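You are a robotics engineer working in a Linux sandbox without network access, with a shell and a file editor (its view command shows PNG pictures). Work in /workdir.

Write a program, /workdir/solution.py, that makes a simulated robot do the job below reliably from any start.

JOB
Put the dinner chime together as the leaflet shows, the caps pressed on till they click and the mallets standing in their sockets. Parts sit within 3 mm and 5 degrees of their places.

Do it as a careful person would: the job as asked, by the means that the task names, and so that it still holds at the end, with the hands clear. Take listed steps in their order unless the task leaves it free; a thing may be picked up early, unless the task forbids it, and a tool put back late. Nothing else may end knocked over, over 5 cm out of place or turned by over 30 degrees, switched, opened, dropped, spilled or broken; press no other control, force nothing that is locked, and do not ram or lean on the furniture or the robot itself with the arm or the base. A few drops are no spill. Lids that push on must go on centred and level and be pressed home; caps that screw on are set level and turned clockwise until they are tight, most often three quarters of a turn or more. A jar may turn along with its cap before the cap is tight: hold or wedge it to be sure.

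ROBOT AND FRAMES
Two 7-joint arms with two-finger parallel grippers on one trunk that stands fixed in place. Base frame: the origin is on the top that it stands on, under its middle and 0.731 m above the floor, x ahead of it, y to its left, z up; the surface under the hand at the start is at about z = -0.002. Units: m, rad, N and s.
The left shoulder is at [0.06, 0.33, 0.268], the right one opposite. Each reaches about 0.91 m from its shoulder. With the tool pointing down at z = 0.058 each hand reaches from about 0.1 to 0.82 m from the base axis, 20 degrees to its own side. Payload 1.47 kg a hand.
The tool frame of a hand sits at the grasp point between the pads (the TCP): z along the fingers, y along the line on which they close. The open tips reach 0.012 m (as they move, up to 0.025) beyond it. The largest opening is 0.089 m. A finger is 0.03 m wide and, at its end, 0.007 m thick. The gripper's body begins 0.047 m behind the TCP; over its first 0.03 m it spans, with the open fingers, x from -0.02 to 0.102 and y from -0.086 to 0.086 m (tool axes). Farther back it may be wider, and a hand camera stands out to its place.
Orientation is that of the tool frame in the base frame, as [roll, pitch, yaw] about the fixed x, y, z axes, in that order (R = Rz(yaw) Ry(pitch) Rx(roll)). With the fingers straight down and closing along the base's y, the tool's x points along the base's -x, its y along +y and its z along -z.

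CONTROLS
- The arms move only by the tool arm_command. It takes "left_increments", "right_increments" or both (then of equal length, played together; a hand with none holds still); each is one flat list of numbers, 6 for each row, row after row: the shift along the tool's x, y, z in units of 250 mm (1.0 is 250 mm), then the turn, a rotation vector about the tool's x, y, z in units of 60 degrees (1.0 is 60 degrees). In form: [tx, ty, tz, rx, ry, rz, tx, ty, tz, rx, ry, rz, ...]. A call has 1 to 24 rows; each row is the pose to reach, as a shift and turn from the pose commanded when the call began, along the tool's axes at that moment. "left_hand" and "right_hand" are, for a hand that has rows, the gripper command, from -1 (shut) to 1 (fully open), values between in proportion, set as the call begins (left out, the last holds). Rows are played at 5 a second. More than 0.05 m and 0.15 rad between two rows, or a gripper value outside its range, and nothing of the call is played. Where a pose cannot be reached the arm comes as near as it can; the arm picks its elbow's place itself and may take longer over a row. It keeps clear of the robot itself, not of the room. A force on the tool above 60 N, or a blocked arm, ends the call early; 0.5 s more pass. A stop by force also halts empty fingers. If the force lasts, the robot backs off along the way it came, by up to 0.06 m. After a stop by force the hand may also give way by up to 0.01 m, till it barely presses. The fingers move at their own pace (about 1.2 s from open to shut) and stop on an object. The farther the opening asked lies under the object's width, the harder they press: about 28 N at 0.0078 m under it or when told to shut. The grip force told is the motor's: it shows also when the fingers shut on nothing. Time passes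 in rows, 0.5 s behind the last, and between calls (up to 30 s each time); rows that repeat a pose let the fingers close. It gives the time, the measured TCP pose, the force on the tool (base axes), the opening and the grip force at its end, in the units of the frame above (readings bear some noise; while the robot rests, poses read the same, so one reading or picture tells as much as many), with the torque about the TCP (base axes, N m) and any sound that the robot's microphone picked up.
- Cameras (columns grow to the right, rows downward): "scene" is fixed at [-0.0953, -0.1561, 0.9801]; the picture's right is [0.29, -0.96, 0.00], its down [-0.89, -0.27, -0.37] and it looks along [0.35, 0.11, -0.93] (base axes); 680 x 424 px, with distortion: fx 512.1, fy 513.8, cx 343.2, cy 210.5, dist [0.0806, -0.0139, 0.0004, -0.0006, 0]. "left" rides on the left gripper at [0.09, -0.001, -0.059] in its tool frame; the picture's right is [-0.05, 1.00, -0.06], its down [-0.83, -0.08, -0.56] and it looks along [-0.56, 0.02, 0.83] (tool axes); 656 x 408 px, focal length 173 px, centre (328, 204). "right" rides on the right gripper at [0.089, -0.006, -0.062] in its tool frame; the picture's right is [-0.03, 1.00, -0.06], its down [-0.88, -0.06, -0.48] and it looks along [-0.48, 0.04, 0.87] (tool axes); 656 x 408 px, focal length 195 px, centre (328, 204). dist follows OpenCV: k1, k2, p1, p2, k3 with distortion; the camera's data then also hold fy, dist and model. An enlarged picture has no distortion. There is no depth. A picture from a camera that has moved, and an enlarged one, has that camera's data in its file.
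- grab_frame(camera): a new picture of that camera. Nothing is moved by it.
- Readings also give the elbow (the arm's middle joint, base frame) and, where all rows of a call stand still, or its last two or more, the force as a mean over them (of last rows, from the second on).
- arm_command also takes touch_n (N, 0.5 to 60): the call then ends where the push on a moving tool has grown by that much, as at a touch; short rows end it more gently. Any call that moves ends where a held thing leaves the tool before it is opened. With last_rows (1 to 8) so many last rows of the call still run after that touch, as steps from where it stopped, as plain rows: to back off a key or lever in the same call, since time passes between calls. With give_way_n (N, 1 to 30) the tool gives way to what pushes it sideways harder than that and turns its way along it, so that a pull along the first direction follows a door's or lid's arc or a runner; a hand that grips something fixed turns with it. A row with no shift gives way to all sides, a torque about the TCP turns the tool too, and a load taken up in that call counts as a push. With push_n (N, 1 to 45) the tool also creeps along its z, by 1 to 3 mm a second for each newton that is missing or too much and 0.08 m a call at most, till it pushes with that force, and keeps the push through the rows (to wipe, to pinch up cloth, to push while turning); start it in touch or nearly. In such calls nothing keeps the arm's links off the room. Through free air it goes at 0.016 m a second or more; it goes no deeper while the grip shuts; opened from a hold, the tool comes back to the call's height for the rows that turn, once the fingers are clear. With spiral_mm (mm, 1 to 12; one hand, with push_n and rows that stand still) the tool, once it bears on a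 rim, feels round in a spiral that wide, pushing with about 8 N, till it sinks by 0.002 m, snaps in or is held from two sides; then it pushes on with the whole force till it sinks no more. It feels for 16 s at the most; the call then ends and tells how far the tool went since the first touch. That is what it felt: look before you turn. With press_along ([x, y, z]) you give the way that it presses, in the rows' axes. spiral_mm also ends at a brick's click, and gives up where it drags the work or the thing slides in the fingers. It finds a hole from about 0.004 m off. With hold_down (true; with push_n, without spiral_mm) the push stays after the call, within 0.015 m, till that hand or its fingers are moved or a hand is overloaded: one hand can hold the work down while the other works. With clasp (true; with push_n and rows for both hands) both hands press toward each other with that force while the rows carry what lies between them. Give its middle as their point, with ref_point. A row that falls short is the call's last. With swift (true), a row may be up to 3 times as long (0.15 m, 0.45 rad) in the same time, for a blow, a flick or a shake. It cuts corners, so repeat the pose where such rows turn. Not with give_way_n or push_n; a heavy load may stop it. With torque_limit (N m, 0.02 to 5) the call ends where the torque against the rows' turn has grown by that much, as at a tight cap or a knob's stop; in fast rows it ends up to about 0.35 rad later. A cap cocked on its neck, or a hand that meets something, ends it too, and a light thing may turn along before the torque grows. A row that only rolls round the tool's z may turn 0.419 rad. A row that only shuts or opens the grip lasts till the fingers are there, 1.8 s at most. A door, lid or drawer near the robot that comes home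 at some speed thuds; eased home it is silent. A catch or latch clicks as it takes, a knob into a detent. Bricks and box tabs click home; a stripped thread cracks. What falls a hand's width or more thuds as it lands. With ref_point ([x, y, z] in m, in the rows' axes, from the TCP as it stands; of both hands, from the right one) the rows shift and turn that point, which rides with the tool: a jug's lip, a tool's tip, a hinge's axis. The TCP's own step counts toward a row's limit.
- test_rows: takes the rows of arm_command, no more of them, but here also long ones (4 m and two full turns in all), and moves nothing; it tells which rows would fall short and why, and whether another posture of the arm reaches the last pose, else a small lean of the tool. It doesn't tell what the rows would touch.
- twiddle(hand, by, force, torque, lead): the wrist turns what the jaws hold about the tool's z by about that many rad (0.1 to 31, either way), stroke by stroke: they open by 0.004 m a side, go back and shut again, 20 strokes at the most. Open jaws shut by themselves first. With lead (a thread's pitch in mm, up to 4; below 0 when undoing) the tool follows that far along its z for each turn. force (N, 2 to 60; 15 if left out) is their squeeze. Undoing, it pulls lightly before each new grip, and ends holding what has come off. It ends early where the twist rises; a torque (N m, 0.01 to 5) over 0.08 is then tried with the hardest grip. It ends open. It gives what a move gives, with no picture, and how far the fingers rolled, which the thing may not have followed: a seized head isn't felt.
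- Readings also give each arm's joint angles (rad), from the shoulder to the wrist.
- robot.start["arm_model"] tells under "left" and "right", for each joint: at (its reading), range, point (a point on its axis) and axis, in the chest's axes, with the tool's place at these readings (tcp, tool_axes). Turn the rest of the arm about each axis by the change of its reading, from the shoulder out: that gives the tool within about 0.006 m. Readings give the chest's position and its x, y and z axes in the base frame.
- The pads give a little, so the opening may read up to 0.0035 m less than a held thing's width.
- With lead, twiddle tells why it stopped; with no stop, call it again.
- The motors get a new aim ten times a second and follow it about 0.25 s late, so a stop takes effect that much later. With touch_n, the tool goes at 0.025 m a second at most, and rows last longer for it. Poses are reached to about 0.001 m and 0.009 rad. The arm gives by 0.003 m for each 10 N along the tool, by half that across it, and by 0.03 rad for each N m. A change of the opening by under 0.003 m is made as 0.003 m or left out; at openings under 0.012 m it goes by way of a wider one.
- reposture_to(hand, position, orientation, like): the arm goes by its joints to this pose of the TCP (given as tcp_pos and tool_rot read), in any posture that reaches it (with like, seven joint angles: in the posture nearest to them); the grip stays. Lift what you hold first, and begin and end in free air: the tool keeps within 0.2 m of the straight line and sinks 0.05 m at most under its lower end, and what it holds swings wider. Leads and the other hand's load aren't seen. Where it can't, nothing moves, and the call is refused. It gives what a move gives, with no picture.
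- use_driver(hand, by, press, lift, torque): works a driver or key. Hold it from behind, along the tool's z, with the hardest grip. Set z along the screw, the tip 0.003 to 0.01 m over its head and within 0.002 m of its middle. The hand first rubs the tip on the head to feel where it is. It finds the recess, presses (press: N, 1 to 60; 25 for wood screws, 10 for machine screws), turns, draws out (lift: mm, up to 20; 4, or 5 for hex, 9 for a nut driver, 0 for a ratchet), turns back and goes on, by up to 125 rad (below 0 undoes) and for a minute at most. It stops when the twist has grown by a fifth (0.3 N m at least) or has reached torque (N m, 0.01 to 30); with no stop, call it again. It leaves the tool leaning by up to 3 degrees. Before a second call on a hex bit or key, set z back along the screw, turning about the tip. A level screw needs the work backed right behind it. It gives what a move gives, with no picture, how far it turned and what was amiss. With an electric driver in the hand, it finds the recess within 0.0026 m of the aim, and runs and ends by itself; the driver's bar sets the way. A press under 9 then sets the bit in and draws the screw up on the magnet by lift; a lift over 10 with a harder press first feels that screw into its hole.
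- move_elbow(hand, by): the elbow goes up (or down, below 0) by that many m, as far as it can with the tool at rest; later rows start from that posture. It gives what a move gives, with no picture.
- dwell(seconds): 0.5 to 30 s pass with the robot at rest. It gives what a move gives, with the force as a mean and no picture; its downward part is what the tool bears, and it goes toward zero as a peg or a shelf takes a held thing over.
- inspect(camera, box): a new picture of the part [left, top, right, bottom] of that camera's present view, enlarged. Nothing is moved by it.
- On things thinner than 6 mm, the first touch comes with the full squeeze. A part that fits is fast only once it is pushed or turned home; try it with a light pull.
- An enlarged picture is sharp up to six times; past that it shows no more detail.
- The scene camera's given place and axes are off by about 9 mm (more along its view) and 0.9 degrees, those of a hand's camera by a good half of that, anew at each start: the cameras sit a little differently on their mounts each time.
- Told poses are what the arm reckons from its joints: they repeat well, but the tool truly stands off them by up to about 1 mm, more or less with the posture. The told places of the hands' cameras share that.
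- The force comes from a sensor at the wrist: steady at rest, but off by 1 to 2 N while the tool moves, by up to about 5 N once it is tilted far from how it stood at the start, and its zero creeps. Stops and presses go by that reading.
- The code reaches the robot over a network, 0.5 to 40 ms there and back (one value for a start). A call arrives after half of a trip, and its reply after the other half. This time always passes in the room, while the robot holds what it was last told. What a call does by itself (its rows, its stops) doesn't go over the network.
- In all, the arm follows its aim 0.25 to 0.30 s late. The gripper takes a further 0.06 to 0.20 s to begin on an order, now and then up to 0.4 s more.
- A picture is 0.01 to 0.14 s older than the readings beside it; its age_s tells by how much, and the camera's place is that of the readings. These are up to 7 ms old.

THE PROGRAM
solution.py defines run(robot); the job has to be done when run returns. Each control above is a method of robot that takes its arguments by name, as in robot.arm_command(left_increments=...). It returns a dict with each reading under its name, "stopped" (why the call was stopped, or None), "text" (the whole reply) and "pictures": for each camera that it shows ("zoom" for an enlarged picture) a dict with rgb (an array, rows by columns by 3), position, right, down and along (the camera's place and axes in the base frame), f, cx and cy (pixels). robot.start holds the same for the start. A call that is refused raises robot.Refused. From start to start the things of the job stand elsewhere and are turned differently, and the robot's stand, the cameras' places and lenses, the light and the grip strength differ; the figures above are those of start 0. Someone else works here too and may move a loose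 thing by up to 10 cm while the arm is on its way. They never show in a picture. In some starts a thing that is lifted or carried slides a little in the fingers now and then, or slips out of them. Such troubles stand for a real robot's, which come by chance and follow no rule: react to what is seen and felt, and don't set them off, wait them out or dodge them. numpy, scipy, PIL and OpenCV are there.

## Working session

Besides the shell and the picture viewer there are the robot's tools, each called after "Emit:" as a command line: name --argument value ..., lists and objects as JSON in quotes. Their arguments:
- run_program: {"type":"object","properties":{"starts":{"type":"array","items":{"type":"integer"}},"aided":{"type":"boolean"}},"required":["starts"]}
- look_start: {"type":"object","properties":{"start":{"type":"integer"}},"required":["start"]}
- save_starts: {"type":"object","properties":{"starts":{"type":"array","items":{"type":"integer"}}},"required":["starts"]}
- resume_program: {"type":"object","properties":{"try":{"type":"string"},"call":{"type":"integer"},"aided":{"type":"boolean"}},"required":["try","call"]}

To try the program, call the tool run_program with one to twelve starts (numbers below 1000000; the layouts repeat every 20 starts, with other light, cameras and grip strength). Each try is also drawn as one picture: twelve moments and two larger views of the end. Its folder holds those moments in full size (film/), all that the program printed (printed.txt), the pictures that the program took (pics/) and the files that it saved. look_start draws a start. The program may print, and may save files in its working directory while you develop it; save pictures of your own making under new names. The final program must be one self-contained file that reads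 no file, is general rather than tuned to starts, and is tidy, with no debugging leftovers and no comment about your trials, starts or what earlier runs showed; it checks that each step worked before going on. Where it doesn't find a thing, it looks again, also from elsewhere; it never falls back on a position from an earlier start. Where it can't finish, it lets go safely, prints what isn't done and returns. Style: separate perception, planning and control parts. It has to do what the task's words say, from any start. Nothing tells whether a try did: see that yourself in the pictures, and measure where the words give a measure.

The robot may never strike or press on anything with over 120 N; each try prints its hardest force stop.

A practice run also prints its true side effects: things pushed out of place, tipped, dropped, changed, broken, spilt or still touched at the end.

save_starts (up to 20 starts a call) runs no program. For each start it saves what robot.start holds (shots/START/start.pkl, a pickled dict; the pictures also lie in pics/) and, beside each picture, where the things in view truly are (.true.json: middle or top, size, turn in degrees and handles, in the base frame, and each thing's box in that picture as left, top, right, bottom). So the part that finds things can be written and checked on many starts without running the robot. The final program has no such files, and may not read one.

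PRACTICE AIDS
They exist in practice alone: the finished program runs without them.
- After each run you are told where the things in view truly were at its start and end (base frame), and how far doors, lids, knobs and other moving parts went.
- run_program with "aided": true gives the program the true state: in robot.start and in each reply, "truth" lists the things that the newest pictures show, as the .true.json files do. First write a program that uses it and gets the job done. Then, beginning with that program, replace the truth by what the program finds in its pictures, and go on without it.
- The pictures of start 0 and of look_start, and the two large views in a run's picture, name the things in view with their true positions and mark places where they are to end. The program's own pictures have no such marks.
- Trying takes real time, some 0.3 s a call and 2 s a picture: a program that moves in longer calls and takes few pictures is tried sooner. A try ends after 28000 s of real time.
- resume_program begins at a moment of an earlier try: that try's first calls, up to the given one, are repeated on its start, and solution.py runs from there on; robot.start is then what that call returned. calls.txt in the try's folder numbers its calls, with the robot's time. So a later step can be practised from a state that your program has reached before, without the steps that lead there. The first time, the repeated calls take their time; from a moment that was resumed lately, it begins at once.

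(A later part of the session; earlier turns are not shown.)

```bash
cd /workdir/dev && sed -n 261,760p src/40_control.py
```

```text
        for view in self.wide_views:
            view.refresh()
        self.bench.clutter = things = clutter(self.wide_views, self.bench.table, self.bench.box)
        top_edge = things[things[:, 2] > self.bench.table + 0.25]
        for arm in self.arms if len(top_edge) else ():
            arm.linkage.wall = top_edge[:, 0].mean() + 0.05

    def seek_box(self):
        """Finds the box roughly, wherever it stands."""
        for arm in sorted(self.arms, key=lambda arm: not arm.load):
            for _ in self.stations(arm, MIDDLE_STATIONS):
                box = find_box(arm.look(), self.bench.box, self.bench.covered)
                if box:
                    self.bench.box = box
                    return
        raise Setback('the box is not to be seen')

    def calibrate(self):
        """Fits the errors of both cameras, and the box's size and height, to views from all round."""
        box, views = self.bench.box, []
        for arm in self.arms:
            poses = [vantage(arm.camera, box.p, reach, heading * arm.outward, *angles)
                     for reach, heading, *angles in CALIBRATION_VIEWS]
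            for pose in self.tour(arm, poses):
                views.append(arm.look(box.skin[::50], 0.012))
                if pose in poses[:2]:
                    self.wide_views.append(arm.look())
        box = calibrated([arm.camera for arm in self.arms], views)
        if box is None:
            raise Setback('the views of the box do not agree')
        self.bench.box = box

    def survey(self, arm):
        """Looks over an arm's side of the bench."""
        (near, _), (far, side) = WORK_AREA
        views = []
        for _ in self.stations(arm, SIDE_STATIONS):
            below = (arm.tool.outer(arm.camera.mount.p) * (1, 1, 0) + (0.3, 0.28 * arm.outward, 0)) / 2
            views.append(arm.look(below + 0.25 * compass(8)))
            self.wide_views.append(arm.look())
        self.wide_views += [arm.look() for _ in self.stations(arm, END_STATIONS)]
        if len(views) < 2:
            raise Setback(f'the {arm.side} arm cannot look over its side')
        area = np.column_stack([(near, far), sorted((-0.12 * arm.outward, side * arm.outward))])
        self.take_in(views, area, self.bench.table + 0.02)

    def take_in(self, views, area, z, wanted=None):
        """Notes the loose parts and the woodwork that the views show in an area, about at the height z."""
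        def in_sight(points):
            inside = ((points[:, :2] > area[0]) & (points[:, :2] < area[1])).all(1)
            return inside & (sum(view.shows(points) for view in views) >= 2)

        def loose(kind, views, fallen=False):
            parts = find_parts(kind, views, bench.box, z, area, 30 if kind == wanted == 'cap' else 14, fallen)
            return [part for part in parts if bench.may_be_loose(part)]

        bench, seated, found = self.bench, self.bench.seated, []
        for kind in ('mallet', 'cap', *BAR_LENGTH):
            if any(seat.kind == kind and seat not in bench.filled for seat in SEATS):
                parts = loose(kind, views)
                if kind == wanted == 'cap' and all(part.match < 0.9 for part in parts):
                    parts = distinct(parts + loose(kind, [view.without(seated) for view in views], fallen=True))
                elif kind == wanted != 'mallet' and not parts:
                    again = [measured(part, views) for part in bench.loose_of(kind) if part.on_edge]
                    parts = [part for part in again if part.match > 0.85] or loose(kind, views, fallen=True)
                if kind == 'mallet' and parts and not wanted:
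                    bench.box = replace(bench.box, tall=parts[0].tall)
                found += parts
        bench.loose = found + [part for part in bench.loose if not in_sight(part.mark + 0.02 * compass(4)).all()
                               and all(distance(part.mark, other.mark) > 0.012 for other in found)]
        bench.woodwork = np.concatenate([bench.woodwork[~in_sight(bench.woodwork)],
                                         tray_woodwork(views, area, bench.box, bench.loose + seated)])

    def look_at(self, points, margin, reach, wanted):
        """Takes in all that lies round these points; gives the arm that has looked."""
        arm = self.arm_at(points.mean(0))
        area = np.array([points.min(0) - margin, points.max(0) + margin])[:, :2]
        self.take_in(self.views_of(arm, points, margin, reach), area, points[:, 2].mean(), wanted)
        return arm

    def look_round(self, place, wanted):
        """Takes in the patch of the bench under this place, or the nearest one that a camera gets over."""
        place = np.clip(place[:2], SEARCH_PLACES.min(0)[:2] - 0.03, SEARCH_PLACES.max(0)[:2] + 0.04)
        self.look_at(np.append(place, self.bench.table + 0.025) + 0.19 * compass(8), 0, 0.31, wanted)

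    def follow_fall(self, arm, seat):
        """Looks where a part has fallen that was on its way to this seat.

        A mallet may even stand in it. Whatever else lies by the box may be in the way, and is due next.
        """
        def by_box():
            return [part for part in bench.loose_of(seat.kind) if over_box(bench.box, part.skin.mean(0), -25)]

        bench, place = self.bench, arm.tool.p
        if seat in MALLET_SEATS and distance(place[:2], bench.box.at(seat.place)[:2]) < 0.05:
            bench.filled.append(seat)
            self.audit(arm)
        if seat not in bench.filled:
            self.look_round(place, seat.kind)
            if over_box(bench.box, place, -25) and not by_box():
                self.look_at(bench.box.skin[::50], 0.03, 0.26, seat.kind)
            bench.loose = [replace(part, due=part in by_box()) for part in bench.loose]

    def examine(self, rough):
        """Measures a part from close by; None if it is no longer about where it was seen."""
        known = list(self.bench.loose)
        try:
            arm = self.look_at(rough.skin[::20], 0.03, 0.2, rough.kind)
        finally:
            self.bench.loose = [part for part in self.bench.loose if part is not rough]
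        for part in self.bench.loose:
            if part.kind == rough.kind and part not in known and distance(part.mark, rough.mark) < 0.015:
                return part
        self.fruitless_headings.append(bearing(-arm.aim.R[:, 0]))
        return None

    def locate(self, kind):
        """A loose part of this kind, freshly measured. If none is where it was seen, it is sought ever farther."""
        unsearched, refuted = list(SEARCH_PLACES + 0.03 * compass(5)[2 * self.searches % 5] * (self.searches > 0)), []
        while len(refuted) < 8:
            known = [part for part in self.bench.loose_of(kind)
                     if all(distance(part.mark, place) > 0.01 for place in refuted)]
            if known:
                rough = max(known, key=lambda part: (part.due, part.match))
                if part := self.examine(rough):
                    return part
                refuted.append(rough.mark)
                self.look_round(rough.mark, kind)
            elif unsearched:
                self.look_round(unsearched.pop(0 if kind in BAR_LENGTH else -1), kind)
            else:
                break
        self.searches += 1
        raise Setback('it is not to be found')

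    def track_box(self, views, close_views=(), hidden_by=()):
        """Updates the box's place from these views; False if it isn't about where it was."""
        bench = self.bench
        hidden_by = [*hidden_by, *(seat.part(bench.box) for seat in bench.filled if seat not in BAR_SEATS)]
        box = tracked(bench.box, bench.covered,
                      *([view.without(hidden_by) for view in some] for some in (views, close_views)))
        bench.box = box or bench.box
        return box is not None

    def view_box(self, arm):
        """Views of the box from above, which also tell anew where it stands."""
        bench = self.bench
        for _ in range(3):
            points = np.concatenate([part.skin[::50] for part in (bench.box, *bench.seated)])
            views = self.views_of(self.call(arm), points, 0.015, 0.26)
            if self.track_box(views):
                return views
            self.seek_box()
        raise Setback('the box is not to be seen clearly')

    def audit(self, arm):
        """Looks whether the parts are in their seats, strikes off those that are not, and notes leaning mallets."""
        bench = self.bench
        views = self.view_box(arm)
        parts = {seat: seat.part(bench.box) for seat in bench.filled}
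        bench.leaning = {}
        for seat, part in parts.items():
            others = [parts[other] for other in parts if other is not seat and other not in BAR_SEATS]
            seen = as_seated(part, [view.without(others) for view in views])
            if seen is None:
                bench.filled.remove(seat)
            elif seat in MALLET_SEATS and seen.R[2, 2] < np.cos(1.4 * DEG):
                bench.leaning[seat] = bearing(seen.R[:, 2])


# =============================================================================
# Control: the job
# =============================================================================

class Assembly:
    """Takes the parts to their seats in the leaflet's order."""

    def __init__(self, robot):
        self.troubles = (Setback, robot.Refused, ValueError, cv2.error)
        self.arms = [Arm(robot, side) for side in ('left', 'right')]
        self.bench = Bench([(0, 0)] + [arm.linkage.shoulder[:2] for arm in self.arms])
        self.scout = Scout(self.arms, self.bench)
        self.clicked = []
        self.tried, self.nudged, self.misses = [], [], 0
        self.taken_from = None

    def undone(self):
        filled = self.bench.filled
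        return ([f'{seat.name} is not in its place' for seat in SEATS if seat not in filled]
                + [f'{seat.name} has not clicked' for seat in CAP_SEATS if seat in filled and seat not in self.clicked]
                + [f'{seat.name} leans a little in its socket' for seat in self.bench.leaning])

    def work(self):
        for arm in sorted(self.arms, key=lambda arm: -arm.aim.p[1] * arm.outward):
            arm.unwind()
        self.persist('getting the bearings', 3, self.scout.get_bearings)
        left, right = self.arms
        for seats, arm in ((BAR_SEATS, left), (CAP_SEATS, right), (MALLET_SEATS, right)):
            for _ in range(4):
                for seat in seats:
                    self.persist(f'fitting {seat.name}', 8, self.fit_part, seat)
                    if seat in CAP_SEATS and seat not in self.clicked:
                        self.persist(f'pressing {seat.name}', 3, self.press, arm, seat)
                    if seat in self.bench.leaning:
                        self.persist(f'straightening {seat.name}', 3, self.straighten, arm, seat)
                self.persist('checking the chime', 3, self.scout.audit, arm)
                if all(seat in self.bench.filled and seat not in self.bench.leaning for seat in seats):
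                    break

    def persist(self, what, goes, step, *arguments):
        """Has so many goes at a step, and frees the hands after each that fails."""
        for _ in range(goes):
            try:
                return step(*arguments)
            except self.troubles as trouble:
                print(f'While {what}: {trouble}.')
                self.free_hands()
        raise Setback(f'{what} has failed {goes} times')

    def free_hands(self):
        """Puts what a hand still holds back where it was taken, else on a clear spot, else down where it is."""
        for arm, way_out in product(self.arms, (self.put_back, self.park, self.park, self.set_down)):
            with suppress(*self.troubles):
                if arm.load:
                    way_out(arm)

    def fit_part(self, seat):
        """Finds a part, gets it free and the right way up, and puts it into its seat."""
        arm = self.arms[0]
        for _ in range(16):
            if seat in self.bench.filled:
                return
            try:
                if not any(arm.load for arm in self.arms):
                    part = self.scout.locate(seat.kind)
                    arm = self.scout.arm_at(part.mark)
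                    if not self.pick(arm, part, seatings(seat, self.bench.box) * int(right_way_up(part))):
                        self.nudge(arm, part)
                    continue
                arm = self.scout.call(next(arm for arm in self.arms if arm.load))
                if right_way_up(self.taken_from):
                    self.insert(arm, seat)
                else:
                    self.park(arm)
            except (Slip, Cramp) as trouble:
                print(f'While fitting {seat.name}: {trouble}.')
                if isinstance(trouble, Slip):
                    self.scout.follow_fall(arm, seat)
        if seat not in self.bench.filled:
            raise Setback('it does not get into its seat')

    def pick(self, arm, part, goals):
        """Takes a part with a grip that also serves to put it down in one of the poses `goals`.

        False, with nothing moved, if the fingers have no room for that.
        """
        room, options = self.bench.room(taking=part), grips(part)
        tight = tightness(options, part, room, self.tried)
        if tight.min() > (160, 70, 10, -1)[self.misses]:
            self.misses = 0
            return False
        self.misses += 1
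        costs = grip_costs(options, tight, part, goals, room, arm.linkage, arm.joints)
        index, way = arm.choose([[grip.tool.shifted(UP * 0.04), grip.tool] for grip in options], costs, room)
        grip = options[index]
        arm.open_to(grip.opening)
        self.tried.append(grip.tool)
        self.come_down(arm, way)
        if not still_there(part, arm.look(part.skin[::20], 0.015), self.bench.parts):
            raise Setback('it is no longer where it was seen')
        self.close_on(arm, part, grip)
        self.tried, self.nudged, self.misses, self.taken_from = [], [], 0, part
        self.bench.loose.remove(part)
        arm.play([arm.aim.shifted(UP * rise * MM) for rise in (4, 12, 25)])
        arm.check_load()
        return True

    def close_on(self, arm, part, grip):
        """Feels its way straight into a grip and shuts the fingers; backs out if that fails."""
        start = arm.aim
        arm.feel(grip.tool.p - start.p, 4)
        if (grip.tool.p - arm.tool.p) @ unit(grip.tool.p - start.p) < 2 * MM:
            arm.open_to(0)
            if arm.holds(part):
                arm.load = settled_in_grip(part, grip.point, arm.tool)
                arm.pinch = arm.tool.inner(grip.point) * (1, 0, 1)
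                return
            arm.open_to(grip.opening)
        arm.move(start)
        raise Setback('the fingers did not get round it')

    def nudge(self, arm, part):
        """Shifts a part with the shut fingers, to where they have room to grip it."""
        room = self.bench.room(taking=part)
        options, costs = nudges(part, self.bench.box, room, self.nudged)
        if not options:
            raise Setback('it is hemmed in')
        costs = costs + arm.linkage.strain([nudge.tool for nudge in options], arm.joints)
        ways = [[nudge.tool.shifted(UP * 0.025), nudge.tool, nudge.tool.shifted(nudge.shift)] for nudge in options]
        arm.open_to(0)
        index, way = arm.choose(ways, costs, self.bench.room())
        nudge = options[index]
        self.nudged.append(nudge)
        self.come_down(arm, way)
        touched = arm.feel(-UP * (0.03 if nudge.pressing else 0.025), 3)
        if touched:
            arm.play([arm.aim.shifted(UP * (-2 if nudge.pressing else 2) * MM)])
        start = arm.aim
        arm.feel(nudge.shift, 7 if nudge.pressing else 3)
        self.bench.loose[self.bench.loose.index(part)] = replace(part.shifted(arm.aim.p - start.p), due=True)
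        arm.play([arm.aim.shifted(UP * 0.025)])

    def come_down(self, arm, way):
        """Follows a route, and feels its way down the end of it, where unseen things might stand."""
        goal = way[-1]
        safe = min(way[-2].p[2], self.bench.table + 0.13)
        if safe < goal.p[2] + 5 * MM:
            arm.move(*way)
            return
        above = goal.shifted(UP * (safe - goal.p[2]))
        arm.move(*way[:-1], above)
        if arm.feel(goal.p - arm.aim.p, 5, 4 * MM):
            arm.move(above)
            raise Setback('the hand met something on its way down')

    def carry_over(self, arm, seat):
        """Carries the load to a little above its seat."""
        box, room = self.bench.box, self.bench.room()
        poses = [tool_for(arm.load, goal) for goal in seatings(seat, box)]
        costs = release_costs(poses, arm.load, room, arm.linkage, arm.joints)
        height = seat.entry * MM * box.tall + 0.014
        ways = [[pose.shifted(UP * height), pose, *retreat(pose, arm.load)] for pose in poses]
        self.come_down(arm, arm.choose(ways, costs, room)[1])

    def measure_load(self, arm, view):
        """Tells anew from this view how the load sits in the fingers, and gives it in the base frame."""
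        held = held_part(arm.tool.carrying(arm.load), view, arm.tool.outer(arm.pinch))
        if held.match < 0.35:
            raise Setback('it is not to be made out in the fingers')
        arm.load = arm.tool.seeing(held)
        return held

    def line_up(self, arm, seat):
        """Looks at the load and the box till the one hangs over its seat on the other.

        Gives the tool pose in which the load would be home.
        """
        swivels = 0
        for _ in range(5):
            expected, box = arm.tool.carrying(arm.load), self.bench.box
            entry = seat.entry * MM * box.tall
            close = arm.look(np.vstack([expected.skin[::20], box.at(seat.place)]), 0.012)
            held = self.measure_load(arm, close)
            swivels += held.R[:, 2] @ expected.R[:, 2] < np.cos(6 * DEG)
            if swivels > 1:
                self.set_down(arm)
                raise Setback('it keeps turning in the fingers')
            if not self.scout.track_box([arm.look(box.skin[::50], 0.01)], [close], [held]):
                self.scout.view_box(arm)
                self.carry_over(arm, seat)
                continue
            home = tool_for(arm.load, nearest_seating(seat, self.bench.box, held))
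            above = home.shifted(UP * (entry + 0.014))
            if distance(above.outer(arm.load.skin[::20]), held.skin[::20]).max() < 3 * MM:
                return home
            arm.move(above)
        raise Setback('it does not line up with its seat')

    def insert(self, arm, seat):
        """Lowers the load into its seat. Where it lands on the pin or rim instead, it tries just beside."""
        self.carry_over(arm, seat)
        arm.clicked = False
        for along, across in ((0, 0), (0, 0), (1.5, 0), (-1.5, 0), (0, 1.5), (0, -1.5), (3, 0), (-3, 0)):
            home = self.line_up(arm, seat)
            above, entry = arm.aim, seat.entry * MM * self.bench.box.tall
            sideways = unit(home.R[:, 1] * (1, 1, 0))
            home = home.shifted((across * sideways + along * np.cross(UP, sideways)) * MM)
            arm.move(home.shifted(UP * (entry + 4 * MM)))
            for force in (5, 8):
                met = arm.feel(UP * (home.p[2] - (seat.slack + 2) * MM - arm.aim.p[2]), force)
                arm.check_load()
                if met and abs(arm.tool.p[2] - home.p[2]) < seat.slack * MM:
                    self.bench.filled.append(seat)
                    self.clicked = [other for other in self.clicked if other is not seat] + [seat] * arm.clicked
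                    self.let_go(arm, release_opening(arm.load))
                    return
            if met and seat in MALLET_SEATS:
                eye, pinched = arm.tool.outer([arm.camera.mount.p, arm.pinch])
                rim = self.bench.box.at(seat.place)[2] + entry
                arm.load = arm.tool.seeing(landed(arm.tool.carrying(arm.load), eye, pinched, rim))
            arm.move(above)
        self.free_hands()
        self.scout.view_box(arm)
        raise Setback('it does not go down')

    def let_go(self, arm, opening):
        part, arm.load = arm.load, None
        arm.open_to(opening)
        arm.move(*retreat(arm.aim, part))

    def set_down(self, arm, depth=0.3):
        """Lowers the load till it touches, and leaves it there as a loose part."""
        arm.feel(-UP * min(depth, arm.aim.p[2] - self.bench.table), 4)
        self.bench.loose.append(arm.tool.carrying(replace(arm.load, due=True)))
        self.let_go(arm, arm.load.girth + 0.008)

    def put_down(self, arm, poses, costs):
        """Leaves the load as a loose part, in the best of these tool poses."""
        self.scout.call(arm)
        room = self.bench.room()
        costs = costs + release_costs(poses, arm.load, room, arm.linkage, arm.joints)
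        self.come_down(arm, arm.choose([[pose.shifted(UP * 0.025), pose] for pose in poses], costs, room)[1])
        self.set_down(arm, 0.04)

    def put_back(self, arm):
        self.put_down(arm, *returning_poses(arm.load, self.taken_from, self.bench.room()))

    def park(self, arm):
        self.put_down(arm, *parking_poses(arm.load, self.taken_from, self.bench.room(), arm.linkage.shoulder))

    def reach_over(self, arm, seat, poses, costs, opening, height):
        """Brings the hand to a height over the best of these tool poses, which go with a seat if the box has moved."""
        self.scout.call(arm)
        room, place = self.bench.room(), self.bench.box.at(seat.place)
        costs = costs + room.crowding(poses, opening) + arm.linkage.strain(poses, arm.joints)
        _, way = arm.choose([[pose.shifted(UP * height), pose] for pose in poses], costs, room)
        arm.move(*way)
        arm.open_to(opening)
        if not self.scout.track_box([arm.look(self.bench.box.skin[::50], 0.01)]):
            self.scout.view_box(arm)
            raise Setback('the box is no longer where it was seen')
        arm.move(way[-1].shifted(self.bench.box.at(seat.place) - place))

    def press(self, arm, seat):
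        """Presses a cap with the shut fingers, harder and harder till it clicks."""
        top = seat.part(self.bench.box).at((0, 0, CAP[-1][0])) + UP * (finger_reach(0) + 2 * MM)
        self.reach_over(arm, seat, [Pose(top, pointing(heading * DEG)) for heading in range(0, 360, 15)], 0, 0, 0.014)
        above, unloaded, arm.clicked = arm.aim, arm.force, False
        if arm.feel(-UP * 0.02, 4):
            touching = arm.aim
            for _ in range(16):
                push = arm.force - unloaded
                if arm.clicked or push[2] > 50:
                    break
                if not arm.play([arm.aim.shifted(push * (0.2, 0.2, 0) * MM - UP * 2 * MM)]):
                    break
            arm.play(between(arm.aim, touching, 5 * MM, 1))
        arm.move(above)
        if not arm.clicked:
            self.scout.audit(arm)
            raise Setback('it did not click')
        self.clicked.append(seat)

    def straighten(self, arm, seat):
        """Stands up a mallet that leans in the play of its socket, by a brief grip on its head."""
        mallet = seat.part(self.bench.box)
        head = 2 * max(radius for _, radius in HEAD) * mallet.wide * MM
        self.reach_over(arm, seat, *straddling_poses(mallet, self.bench.leaning[seat]), head + 0.028, 0.04)
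        above = arm.aim
        blocked = arm.feel(-UP * 0.04, 4)
        if not blocked:
            for play in (-3, 2, 28):
                arm.open_to(head + play * MM)
                arm.play([arm.aim] * 3)
        arm.move(above)
        if blocked:
            raise Setback('the fingers did not get round its head')


def run(robot):
    job = Assembly(robot)
    try:
        job.work()
    except job.troubles as trouble:
        print(f'Stopping: {trouble}.')
    try:
        job.free_hands()
        job.scout.call(None)
    except job.troubles as trouble:
        print(f'While clearing the hands away: {trouble}.')
    undone = job.undone()
    print('Not done: ' + '; '.join(undone) + '.' if undone else 'The chime is put together.')
```

Emit:
run_program --starts '[17,300,301,302,303,304,305,306,307,308]' --aided false

```text
start 17: the simulator could not run this start; take another

start 300: the program ran to its end; ended at 1385 s after 963 calls; force stops 0; side effects: none; picture: runs/054_start300/film.png
truly, at the start (base frame, m): chime box middle [0.324, -0.02, 0.031], turned -86.0 degrees; red spot tone bar middle [0.263, 0.231, 0.014], turned 92.0 degrees; yellow spot tone bar middle [0.248, 0.18, 0.014], turned 87.0 degrees; green spot tone bar middle [0.265, 0.342, 0.014], turned 86.0 degrees; blue spot tone bar middle [0.272, 0.289, 0.014], turned -85.0 degrees; chime mallet middle [0.307, -0.283, 0.017], turned -85.0 degrees; chime mallet middle [0.311, -0.337, 0.017], turned -85.0 degrees; bar cap middle [0.301, -0.168, 0.005], turned -82.0 degrees; bar cap middle [0.23, -0.241, 0.011], turned 49.0 degrees; bar cap middle [0.329, -0.212, 0.011], turned -113.0 degrees; bar cap middle [0.399, -0.219, 0.011], turned 154.0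 degrees; yellow t-shirt middle [0.468, -0.504, 0.032], its own corners (two of the hem, then the upper outer ends) [[0.459, -0.429, 0.003], [0.471, -0.497, 0.003], [0.378, -0.557, 0.003], [0.538, -0.447, 0.003]], the middle of its top edge [0.452, -0.586, 0.006], 21% lying open; clothes basket middle [0.459, -0.502, 0.037], turned -176.0 degrees; leaflet middle [0.538, 0.011, 0.118], turned -89.0 degrees; mallet tray middle [0.313, -0.283, 0.008], turned -85.0 degrees; bar tray middle [0.262, 0.257, 0.004], turned -88.0 degrees
truly, at the end (base frame, m): chime box middle [0.325, -0.02, 0.031], turned -85.0 degrees; red spot tone bar middle [0.319, 0.068, 0.049], turned 95.0 degrees; yellow spot tone bar middle [0.323, 0.017, 0.049], turned 95.0 degrees; green spot tone bar middle [0.327, -0.033, 0.049], turned -85.0 degrees; blue spot tone bar middle [0.331, -0.084, 0.049], turned -86.0 degrees; chime mallet middle [0.296, -0.155, 0.028], turned -68.0 degrees; chime mallet middle [0.392, -0.113, 0.087], turned -170.0 degrees; bar cap middle [0.367, -0.082, 0.063], turned -58.0 degrees; bar cap middle [0.369, 0.073, 0.062], turned 113.0 degrees; bar cap middle [0.368, 0.021, 0.062], turned -92.0 degrees; bar cap middle [0.367, -0.03, 0.062], turned 138.0 degrees; mallet tray middle [0.313, -0.282, 0.008], turned -85.0 degrees; yellow t-shirt middle [0.468, -0.504, 0.032], its own corners (two of the hem, then the upper outer ends) [[0.459, -0.429, 0.003], [0.471, -0.497, 0.003], [0.378, -0.557, 0.003], [0.538, -0.447, 0.003]], the middle of its top edge [0.452, -0.586, 0.006], 21% lying open; clothes basket middle [0.459, -0.502, 0.037], turned -176.0 degrees; bar tray middle [0.262, 0.257, 0.004], turned -88.0 degrees
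While fitting the second mallet: it has slipped out of the fingers.
While fitting the second mallet: it is not to be found.
While fitting the second mallet: it is not to be found.
While fitting the second mallet: it is not to be found.
While fitting the second mallet: it is not to be found.
While fitting the second mallet: it is not to be found.
While fitting the second mallet: it is not to be found.
While fitting the second mallet: it is not to be found.
While fitting the second mallet: it is not to be found.
Stopping: fitting the second mallet has failed 8 times.
Not done: the second mallet is not in its place.

start 301: the program ran to its end; ended at 888 s after 561 calls; force stops 0; side effects: none; picture: runs/054_start301/film.png
truly, at the start (base frame, m): chime box middle [0.258, 0.034, 0.036], turned -173.0 degrees; red spot tone bar middle [0.367, 0.414, 0.016], turned -92.0 degrees; yellow spot tone bar middle [0.384, 0.304, 0.016], turned -87.0 degrees; green spot tone bar middle [0.373, 0.348, 0.016], turned -88.0 degrees; blue spot tone bar middle [0.391, 0.238, 0.016], turned -102.0 degrees; chime mallet middle [0.388, -0.276, 0.018], turned -90.0 degrees; chime mallet middle [0.388, -0.33, 0.018], turned -90.0 degrees; bar cap middle [0.207, -0.282, 0.006], turned -120.0 degrees; bar cap middle [0.278, -0.142, 0.006], turned -109.0 degrees; bar cap middle [0.341, -0.162, 0.006], turned 74.0 degrees; bar cap middle [0.454, -0.237, 0.012], turned 97.0 degrees; mallet tray middle [0.396, -0.277, 0.008], turned -91.0 degrees; leaflet middle [0.65, 0.017, 0.149], turned -91.0 degrees; bar tray middle [0.382, 0.33, 0.005], turned -87.0 degrees; yellow t-shirt middle [0.516, -0.538, 0.036], its own corners (two of the hem, then the upper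 outer ends) [[0.515, -0.454, 0.004], [0.521, -0.531, 0.004], [0.41, -0.586, 0.003], [0.601, -0.483, 0.003]], the middle of its top edge [0.488, -0.626, 0.007], 21% lying open; clothes basket middle [0.507, -0.534, 0.039], turned 178.0 degrees
truly, at the end (base frame, m): chime box middle [0.259, 0.034, 0.036], turned -173.0 degrees; red spot tone bar middle [0.347, 0.045, 0.056], turned -172.0 degrees; yellow spot tone bar middle [0.296, 0.039, 0.056], turned -173.0 degrees; green spot tone bar middle [0.246, 0.032, 0.056], turned -173.0 degrees; blue spot tone bar middle [0.194, 0.025, 0.056], turned -173.0 degrees; chime mallet middle [0.158, 0.041, 0.101], turned 94.0 degrees; chime mallet middle [0.17, -0.036, 0.101], turned 16.0 degrees; bar cap middle [0.199, -0.011, 0.071], turned 138.0 degrees; bar cap middle [0.25, -0.009, 0.071], turned -72.0 degrees; bar cap middle [0.302, -0.007, 0.071], turned 131.0 degrees; bar cap middle [0.354, -0.006, 0.071], turned 134.0 degrees; bar tray middle [0.382, 0.33, 0.005], turned -87.0 degrees; mallet tray middle [0.396, -0.276, 0.008], turned -91.0 degrees; yellow t-shirt middle [0.516, -0.538, 0.036], its own corners (two of the hem, then the upper outer ends) [[0.515, -0.454, 0.004], [0.521, -0.531, 0.004], [0.41, -0.586, 0.003], [0.601, -0.483, 0.003]], the middle of its top edge [0.488, -0.626, 0.007], 21% lying open; clothes basket middle [0.507, -0.534, 0.039], turned 178.0 degrees
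Not done: the first mallet leans a little in its socket.

start 302: the program ran to its end; ended at 733 s after 472 calls; force stops 0; side effects: none; picture: runs/054_start302/film.png
truly, at the start (base frame, m): chime box middle [0.338, 0.044, 0.026], turned -84.0 degrees; red spot tone bar middle [0.304, 0.413, 0.009], turned -80.0 degrees; yellow spot tone bar middle [0.338, 0.351, 0.009], turned 90.0 degrees; green spot tone bar middle [0.322, 0.305, 0.009], turned -88.0 degrees; blue spot tone bar middle [0.323, 0.256, 0.009], turned 99.0 degrees; chime mallet middle [0.352, -0.219, 0.011], turned -81.0 degrees; chime mallet middle [0.36, -0.27, 0.011], turned -81.0 degrees; bar cap middle [0.198, -0.088, 0.0], turned -14.0 degrees; bar cap middle [0.314, -0.169, 0.006], turned 74.0 degrees; bar cap middle [0.329, -0.106, 0.0], turned 61.0 degrees; bar cap middle [0.43, -0.166, 0.006], turned 14.0 degrees; leaflet middle [0.556, 0.107, 0.117], turned -88.0 degrees; mallet tray middle [0.359, -0.218, 0.002], turned -81.0 degrees; bar tray middle [0.321, 0.329, -0.001], turned -88.0 degrees; yellow t-shirt middle [0.487, -0.445, 0.026], its own corners (two of the hem, then the upper outer ends) [[0.479, -0.37, -0.003], [0.49, -0.438, -0.003], [0.395, -0.495, -0.003], [0.558, -0.39, -0.003]], the middle of its top edge [0.468, -0.525, 0.001], 20% lying open; clothes basket middle [0.478, -0.442, 0.029], turned -178.0 degrees
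truly, at the end (base frame, m): chime box middle [0.338, 0.044, 0.026], turned -84.0 degrees; red spot tone bar middle [0.33, 0.128, 0.045], turned -84.0 degrees; yellow spot tone bar middle [0.335, 0.079, 0.045], turned 96.0 degrees; green spot tone bar middle [0.34, 0.03, 0.045], turned -84.0 degrees; blue spot tone bar middle [0.346, -0.018, 0.045], turned 96.0 degrees; chime mallet middle [0.33, -0.052, 0.085], turned -146.0 degrees; chime mallet middle [0.405, -0.043, 0.085], turned -146.0 degrees; bar cap middle [0.379, 0.035, 0.058], turned -49.0 degrees; bar cap middle [0.378, 0.084, 0.058], turned 79.0 degrees; bar cap middle [0.38, -0.014, 0.058], turned 48.0 degrees; bar cap middle [0.378, 0.133, 0.058], turned 40.0 degrees; bar tray middle [0.321, 0.329, -0.001], turned -88.0 degrees; yellow t-shirt middle [0.487, -0.445, 0.026], its own corners (two of the hem, then the upper outer ends) [[0.479, -0.37, -0.003], [0.49, -0.438, -0.003], [0.395, -0.495, -0.003], [0.558, -0.39, -0.003]], the middle of its top edge [0.468, -0.525, 0.001], 20% lying open; clothes basket middle [0.478, -0.442, 0.029], turned -178.0 degrees; mallet tray middle [0.359, -0.218, 0.002], turned -81.0 degrees; leaflet middle [0.556, 0.107, 0.117], turned -88.0 degrees
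The chime is put together.

start 303: the program ran to its end; ended at 775 s after 507 calls; force stops 0; side effects: none; picture: runs/054_start303/film.png
truly, at the start (base frame, m): chime box middle [0.255, 0.074, 0.031], turned -85.0 degrees; red spot tone bar middle [0.355, 0.43, 0.014], turned -83.0 degrees; yellow spot tone bar middle [0.328, 0.319, 0.014], turned 77.0 degrees; green spot tone bar middle [0.364, 0.25, 0.014], turned 90.0 degrees; blue spot tone bar middle [0.369, 0.375, 0.014], turned -96.0 degrees; chime mallet middle [0.347, -0.205, 0.014], turned -92.0 degrees; chime mallet middle [0.346, -0.239, 0.014], turned -93.0 degrees; bar cap middle [0.385, -0.139, 0.008], turned 97.0 degrees; bar cap middle [0.271, -0.153, 0.008], turned 58.0 degrees; bar cap middle [0.209, -0.136, 0.002], turned -77.0 degrees; bar cap middle [0.44, -0.168, 0.008], turned 103.0 degrees; mallet tray middle [0.354, -0.205, 0.005], turned -92.0 degrees; bar tray middle [0.357, 0.348, 0.002], turned -98.0 degrees; leaflet middle [0.602, 0.081, 0.134], turned -91.0 degrees
truly, at the end (base frame, m): chime box middle [0.256, 0.074, 0.031], turned -85.0 degrees; red spot tone bar middle [0.249, 0.162, 0.051], turned -86.0 degrees; yellow spot tone bar middle [0.253, 0.111, 0.051], turned 95.0 degrees; green spot tone bar middle [0.257, 0.06, 0.051], turned 95.0 degrees; blue spot tone bar middle [0.262, 0.009, 0.051], turned -85.0 degrees; chime mallet middle [0.244, -0.025, 0.094], turned 2.0 degrees; chime mallet middle [0.322, -0.019, 0.094], turned 3.0 degrees; bar cap middle [0.297, 0.012, 0.066], turned 123.0 degrees; bar cap middle [0.298, 0.115, 0.066], turned 63.0 degrees; bar cap middle [0.297, 0.064, 0.066], turned -72.0 degrees; bar cap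 middle [0.3, 0.166, 0.066], turned 128.0 degrees; bar tray middle [0.357, 0.348, 0.002], turned -98.0 degrees; yellow t-shirt middle [0.487, -0.472, 0.032], its own corners (two of the hem, then the upper outer ends) [[0.483, -0.389, 0.0], [0.491, -0.465, 0.0], [0.384, -0.522, 0.0], [0.568, -0.415, 0.0]], the middle of its top edge [0.463, -0.559, 0.004], 21% lying open; clothes basket middle [0.477, -0.468, 0.036], turned 180.0 degrees; mallet tray middle [0.354, -0.205, 0.005], turned -92.0 degrees
The chime is put together.

start 304: the program ran to its end; ended at 791 s after 504 calls; force stops 0; side effects: none; picture: runs/054_start304/film.png
truly, at the start (base frame, m): chime box middle [0.275, 0.001, 0.03], turned 9.0 degrees; red spot tone bar middle [0.32, 0.243, 0.017], turned 95.0 degrees; yellow spot tone bar middle [0.316, 0.291, 0.017], turned 93.0 degrees; green spot tone bar middle [0.313, 0.343, 0.017], turned 92.0 degrees; blue spot tone bar middle [0.326, 0.197, 0.017], turned -81.0 degrees; chime mallet middle [0.318, -0.256, 0.018], turned -91.0 degrees; chime mallet middle [0.317, -0.307, 0.018], turned -91.0 degrees; bar cap middle [0.203, -0.184, 0.007], turned 39.0 degrees; bar cap middle [0.205, -0.137, 0.007], turned -143.0 degrees; bar cap middle [0.245, -0.227, 0.012], turned -99.0 degrees; bar cap middle [0.405, -0.207, 0.012], turned -10.0 degrees; leaflet middle [0.552, 0.008, 0.114], turned -88.0 degrees; mallet tray middle [0.324, -0.257, 0.01], turned -91.0 degrees; bar tray middle [0.318, 0.267, 0.007], turned -85.0 degrees; yellow t-shirt middle [0.464, -0.457, 0.032], its own corners (two of the hem, then the upper outer ends) [[0.457, -0.384, 0.005], [0.466, -0.451, 0.005], [0.374, -0.506, 0.004], [0.533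, -0.404, 0.004]], the middle of its top edge [0.445, -0.535, 0.008], 20% lying open; clothes basket middle [0.455, -0.455, 0.034], turned -178.0 degrees
truly, at the end (base frame, m): chime box middle [0.275, 0.002, 0.03], turned 9.0 degrees; red spot tone bar middle [0.194, -0.012, 0.046], turned 9.0 degrees; yellow spot tone bar middle [0.241, -0.005, 0.046], turned 9.0 degrees; green spot tone bar middle [0.288, 0.004, 0.046], turned 9.0 degrees; blue spot tone bar middle [0.336, 0.012, 0.046], turned 9.0 degrees; chime mallet middle [0.357, 0.07, 0.082], turned -101.0 degrees; chime mallet middle [0.369, -0.001, 0.082], turned 20.0 degrees; bar cap middle [0.186, 0.036, 0.058], turned 18.0 degrees; bar cap middle [0.234, 0.038, 0.058], turned -104.0 degrees; bar cap middle [0.282, 0.041, 0.058], turned -144.0 degrees; bar cap middle [0.33, 0.045, 0.058], turned 10.0 degrees; yellow t-shirt middle [0.464, -0.457, 0.032], its own corners (two of the hem, then the upper outer ends) [[0.457, -0.384, 0.005], [0.466, -0.451, 0.005], [0.374, -0.506, 0.004], [0.533, -0.404, 0.004]], the middle of its top edge [0.445, -0.535, 0.008], 20% lying open; clothes basket middle [0.455, -0.455, 0.034], turned -178.0 degrees; bar tray middle [0.318, 0.267, 0.007], turned -85.0 degrees; mallet tray middle [0.325, -0.257, 0.01], turned -91.0 degrees
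While fitting the cap of the green bar: the fingers did not get round it.
The chime is put together.

start 305: the program ran to its end; ended at 775 s after 487 calls; force stops 0; side effects: none; picture: runs/054_start305/film.png
truly, at the start (base frame, m): chime box middle [0.263, -0.069, 0.021], turned -88.0 degrees; red spot tone bar middle [0.285, 0.221, 0.006], turned 103.0 degrees; yellow spot tone bar middle [0.313, 0.169, 0.006], turned 103.0 degrees; green spot tone bar middle [0.295, 0.311, 0.006], turned 102.0 degrees; blue spot tone bar middle [0.276, 0.263, 0.006], turned 104.0 degrees; chime mallet middle [0.316, -0.285, 0.008], turned -86.0 degrees; chime mallet middle [0.319, -0.335, 0.008], turned -86.0 degrees; bar cap middle [0.243, -0.259, 0.003], turned -179.0 degrees; bar cap middle [0.185, -0.248, -0.003], turned 123.0 degrees; bar cap middle [0.335, -0.246, 0.003], turned -122.0 degrees; bar cap middle [0.373, -0.245, 0.003], turned -107.0 degrees; leaflet middle [0.54, -0.002, 0.107], turned -86.0 degrees; yellow t-shirt middle [0.464, -0.491, 0.023], its own corners (two of the hem, then the upper outer ends) [[0.454, -0.418, -0.005], [0.466, -0.485, -0.005], [0.375, -0.543, -0.005], [0.531, -0.436, -0.005]], the middle of its top edge [0.447, -0.571, -0.001], 20% lying open; mallet tray middle [0.322, -0.285, 0.0], turned -86.0 degrees; clothes basket middle [0.455, -0.489, 0.028], turned -176.0 degrees; bar tray middle [0.297, 0.24, -0.004], turned -77.0 degrees
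truly, at the end (base frame, m): chime box middle [0.263, -0.069, 0.021], turned -88.0 degrees; red spot tone bar middle [0.26, 0.013, 0.038], turned 92.0 degrees; yellow spot tone bar middle [0.262, -0.035, 0.038], turned 92.0 degrees; green spot tone bar middle [0.264, -0.082, 0.038], turned 92.0 degrees; blue spot tone bar middle [0.265, -0.129, 0.038], turned 92.0 degrees; chime mallet middle [0.32, -0.156, 0.074], turned 5.0 degrees; chime mallet middle [0.248, -0.161, 0.074], turned -176.0 degrees; bar cap middle [0.301, -0.08, 0.05], turned -175.0 degrees; bar cap middle [0.308, 0.015, 0.05], turned 85.0 degrees; bar cap middle [0.299, -0.128, 0.05], turned -80.0 degrees; bar cap middle [0.304, -0.032, 0.05], turned -66.0 degrees; yellow t-shirt middle [0.464, -0.491, 0.023], its own corners (two of the hem, then the upper outer ends) [[0.454, -0.418, -0.005], [0.466, -0.485, -0.005], [0.375, -0.543, -0.005], [0.531, -0.436, -0.005]], the middle of its top edge [0.447, -0.571, -0.001], 20% lying open; mallet tray middle [0.322, -0.285, 0.0], turned -86.0 degrees; clothes basket middle [0.455, -0.489, 0.028], turned -176.0 degrees; bar tray middle [0.297, 0.24, -0.004], turned -77.0 degrees
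The chime is put together.

start 306: the program ran to its end; ended at 1078 s after 657 calls; force stops 0; side effects: none; picture: runs/054_start306/film.png
truly, at the start (base frame, m): chime box middle [0.274, -0.091, 0.029], turned -95.0 degrees; red spot tone bar middle [0.304, 0.176, 0.01], turned 78.0 degrees; yellow spot tone bar middle [0.317, 0.282, 0.01], turned 80.0 degrees; green spot tone bar middle [0.315, 0.227, 0.01], turned 78.0 degrees; blue spot tone bar middle [0.291, 0.109, 0.01], turned 67.0 degrees; chime mallet middle [0.244, -0.393, 0.011], turned -94.0 degrees; chime mallet middle [0.24, -0.448, 0.011], turned -94.0 degrees; bar cap middle [0.171, -0.329, 0.006], turned -27.0 degrees; bar cap middle [0.216, -0.327, 0.006], turned -79.0 degrees; bar cap middle [0.264, -0.268, 0.0], turned 144.0 degrees; bar cap middle [0.347, -0.352, 0.006], turned -47.0 degrees; leaflet middle [0.541, -0.16, 0.126], turned -93.0 degrees; mallet tray middle [0.251, -0.394, 0.002], turned -94.0 degrees; yellow t-shirt middle [0.381, -0.645, 0.03], its own corners (two of the hem, then the upper outer ends) [[0.382, -0.562, -0.003], [0.385, -0.639, -0.003], [0.273, -0.69, -0.003], [0.466, -0.594, -0.003]], the middle of its top edge [0.351, -0.732, 0.001], 20% lying open; clothes basket middle [0.371, -0.642, 0.034], turned 176.0 degrees; bar tray middle [0.309, 0.202, -0.001], turned -102.0 degrees
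truly, at the end (base frame, m): chime box middle [0.275, -0.091, 0.029], turned -95.0 degrees; red spot tone bar middle [0.283, -0.002, 0.049], turned 85.0 degrees; yellow spot tone bar middle [0.278, -0.054, 0.049], turned 85.0 degrees; green spot tone bar middle [0.273, -0.105, 0.049], turned 85.0 degrees; blue spot tone bar middle [0.269, -0.156, 0.049], turned 85.0 degrees; chime mallet middle [0.326, -0.195, 0.093], turned -12.0 degrees; chime mallet middle [0.246, -0.188, 0.093], turned -169.0 degrees; bar cap middle [0.324, -0.057, 0.064], turned 49.0 degrees; bar cap middle [0.315, -0.108, 0.064], turned -30.0 degrees; bar cap middle [0.334, -0.006, 0.064], turned 159.0 degrees; bar cap middle [0.306, -0.159, 0.064], turned 82.0 degrees; mallet tray middle [0.251, -0.394, 0.002], turned -94.0 degrees; bar tray middle [0.309, 0.202, -0.001], turned -102.0 degrees; yellow t-shirt middle [0.381, -0.645, 0.03], its own corners (two of the hem, then the upper outer ends) [[0.382, -0.562, -0.003], [0.385, -0.639, -0.003], [0.273, -0.69, -0.003], [0.466, -0.594, -0.003]], the middle of its top edge [0.351, -0.732, 0.001], 20% lying open; clothes basket middle [0.371, -0.642, 0.034], turned 176.0 degrees; leaflet middle [0.541, -0.16, 0.126], turned -93.0 degrees
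While fitting the cap of the green bar: it is no longer where it was seen.
The chime is put together.

start 307: the program ran to its end; ended at 821 s after 508 calls; force stops 0; side effects: none; picture: runs/054_start307/film.png
truly, at the start (base frame, m): chime box middle [0.211, -0.009, 0.028], turned 48.0 degrees; red spot tone bar middle [0.268, 0.25, 0.01], turned 93.0 degrees; yellow spot tone bar middle [0.264, 0.368, 0.01], turned 94.0 degrees; green spot tone bar middle [0.271, 0.199, 0.01], turned 93.0 degrees; blue spot tone bar middle [0.265, 0.302, 0.01], turned 93.0 degrees; chime mallet middle [0.26, -0.256, 0.012], turned -90.0 degrees; chime mallet middle [0.261, -0.308, 0.012], turned -90.0 degrees; bar cap middle [0.257, -0.183, 0.006], turned 45.0 degrees; bar cap middle [0.348, -0.217, 0.006], turned 145.0 degrees; leaflet middle [0.495, -0.025, 0.124], turned -91.0 degrees; mallet tray middle [0.267, -0.256, 0.003], turned -90.0 degrees; yellow t-shirt middle [0.397, -0.475, 0.026], its own corners (two of the hem, then the upper outer ends) [[0.392, -0.401, -0.002], [0.4, -0.469, -0.002], [0.305, -0.522, -0.002], [0.468, -0.423, -0.002]], the middle of its top edge [0.376, -0.554, 0.001], 20% lying open; clothes basket middle [0.388, -0.472, 0.031], turned -180.0 degrees; bar tray middle [0.267, 0.276, -0.001], turned -87.0 degrees
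truly, at the end (base frame, m): chime box middle [0.211, -0.009, 0.028], turned 48.0 degrees; red spot tone bar middle [0.153, -0.073, 0.047], turned 48.0 degrees; yellow spot tone bar middle [0.187, -0.037, 0.047], turned 48.0 degrees; green spot tone bar middle [0.219, 0.001, 0.047], turned -132.0 degrees; blue spot tone bar middle [0.253, 0.037, 0.047], turned 48.0 degrees; chime mallet middle [0.23, 0.1, 0.089], turned 119.0 degrees; chime mallet middle [0.288, 0.048, 0.089], turned 38.0 degrees; bar cap middle [0.154, -0.007, 0.061], turned -98.0 degrees; bar cap middle [0.227, 0.061, 0.061], turned 84.0 degrees; bar cap middle [0.117, -0.039, 0.061], turned -179.0 degrees; bar cap middle [0.191, 0.027, 0.061], turned -136.0 degrees; yellow t-shirt middle [0.397, -0.475, 0.026], its own corners (two of the hem, then the upper outer ends) [[0.392, -0.401, -0.002], [0.4, -0.469, -0.002], [0.305, -0.522, -0.002], [0.468, -0.423, -0.002]], the middle of its top edge [0.376, -0.554, 0.001], 20% lying open; clothes basket middle [0.388, -0.472, 0.031], turned -180.0 degrees; bar tray middle [0.267, 0.276, -0.001], turned -87.0 degrees; mallet tray middle [0.267, -0.257, 0.003], turned -89.0 degrees
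While fitting the cap of the red bar: the fingers did not get round it.
The chime is put together.

start 308: the program ran to its end; ended at 912 s after 549 calls; force stops 0; side effects: none; picture: runs/054_start308/film.png
truly, at the start (base frame, m): chime box middle [0.265, -0.021, 0.033], turned -5.0 degrees; red spot tone bar middle [0.29, 0.335, 0.016], turned -90.0 degrees; yellow spot tone bar middle [0.295, 0.175, 0.016], turned -92.0 degrees; green spot tone bar middle [0.297, 0.226, 0.016], turned 88.0 degrees; blue spot tone bar middle [0.284, 0.279, 0.016], turned 83.0 degrees; chime mallet middle [0.357, -0.282, 0.019], turned 5.0 degrees; chime mallet middle [0.409, -0.278, 0.019], turned 5.0 degrees; bar cap middle [0.323, -0.188, 0.013], turned -174.0 degrees; bar cap middle [0.355, -0.181, 0.013], turned -22.0 degrees; bar cap middle [0.332, -0.343, 0.013], turned -119.0 degrees; bar cap middle [0.299, -0.228, 0.013], turned 77.0 degrees; leaflet middle [0.561, 0.02, 0.13], turned -85.0 degrees; mallet tray middle [0.357, -0.276, 0.01], turned 5.0 degrees; bar tray middle [0.297, 0.251, 0.006], turned -92.0 degrees; yellow t-shirt middle [0.515, -0.492, 0.033], its own corners (two of the hem, then the upper outer ends) [[0.502, -0.419, 0.005], [0.517, -0.485, 0.005], [0.428, -0.548, 0.005], [0.581, -0.433, 0.005]], the middle of its top edge [0.502, -0.573, 0.008], 21% lying open; clothes basket middle [0.506, -0.49, 0.039], turned -174.0 degrees
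truly, at the end (base frame, m): chime box middle [0.265, -0.02, 0.033], turned -5.0 degrees; red spot tone bar middle [0.181, -0.013, 0.051], turned 175.0 degrees; yellow spot tone bar middle [0.23, -0.017, 0.051], turned -5.0 degrees; green spot tone bar middle [0.279, -0.021, 0.051], turned 175.0 degrees; blue spot tone bar middle [0.328, -0.025, 0.051], turned -5.0 degrees; chime mallet middle [0.365, 0.028, 0.089], turned -141.0 degrees; chime mallet middle [0.358, -0.047, 0.089], turned -2.0 degrees; bar cap middle [0.234, 0.026, 0.064], turned -129.0 degrees; bar cap middle [0.282, 0.017, 0.064], turned 22.0 degrees; bar cap middle [0.33, 0.009, 0.064], turned -94.0 degrees; bar cap middle [0.185, 0.036, 0.064], turned 42.0 degrees; mallet tray middle [0.358, -0.276, 0.01], turned 5.0 degrees; bar tray middle [0.297, 0.251, 0.006], turned -92.0 degrees; yellow t-shirt middle [0.515, -0.492, 0.033], its own corners (two of the hem, then the upper outer ends) [[0.502, -0.419, 0.005], [0.517, -0.485, 0.005], [0.428, -0.548, 0.005], [0.581, -0.433, 0.005]], the middle of its top edge [0.502, -0.573, 0.008], 21% lying open; clothes basket middle [0.506, -0.49, 0.039], turned -174.0 degrees
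The chime is put together.
```

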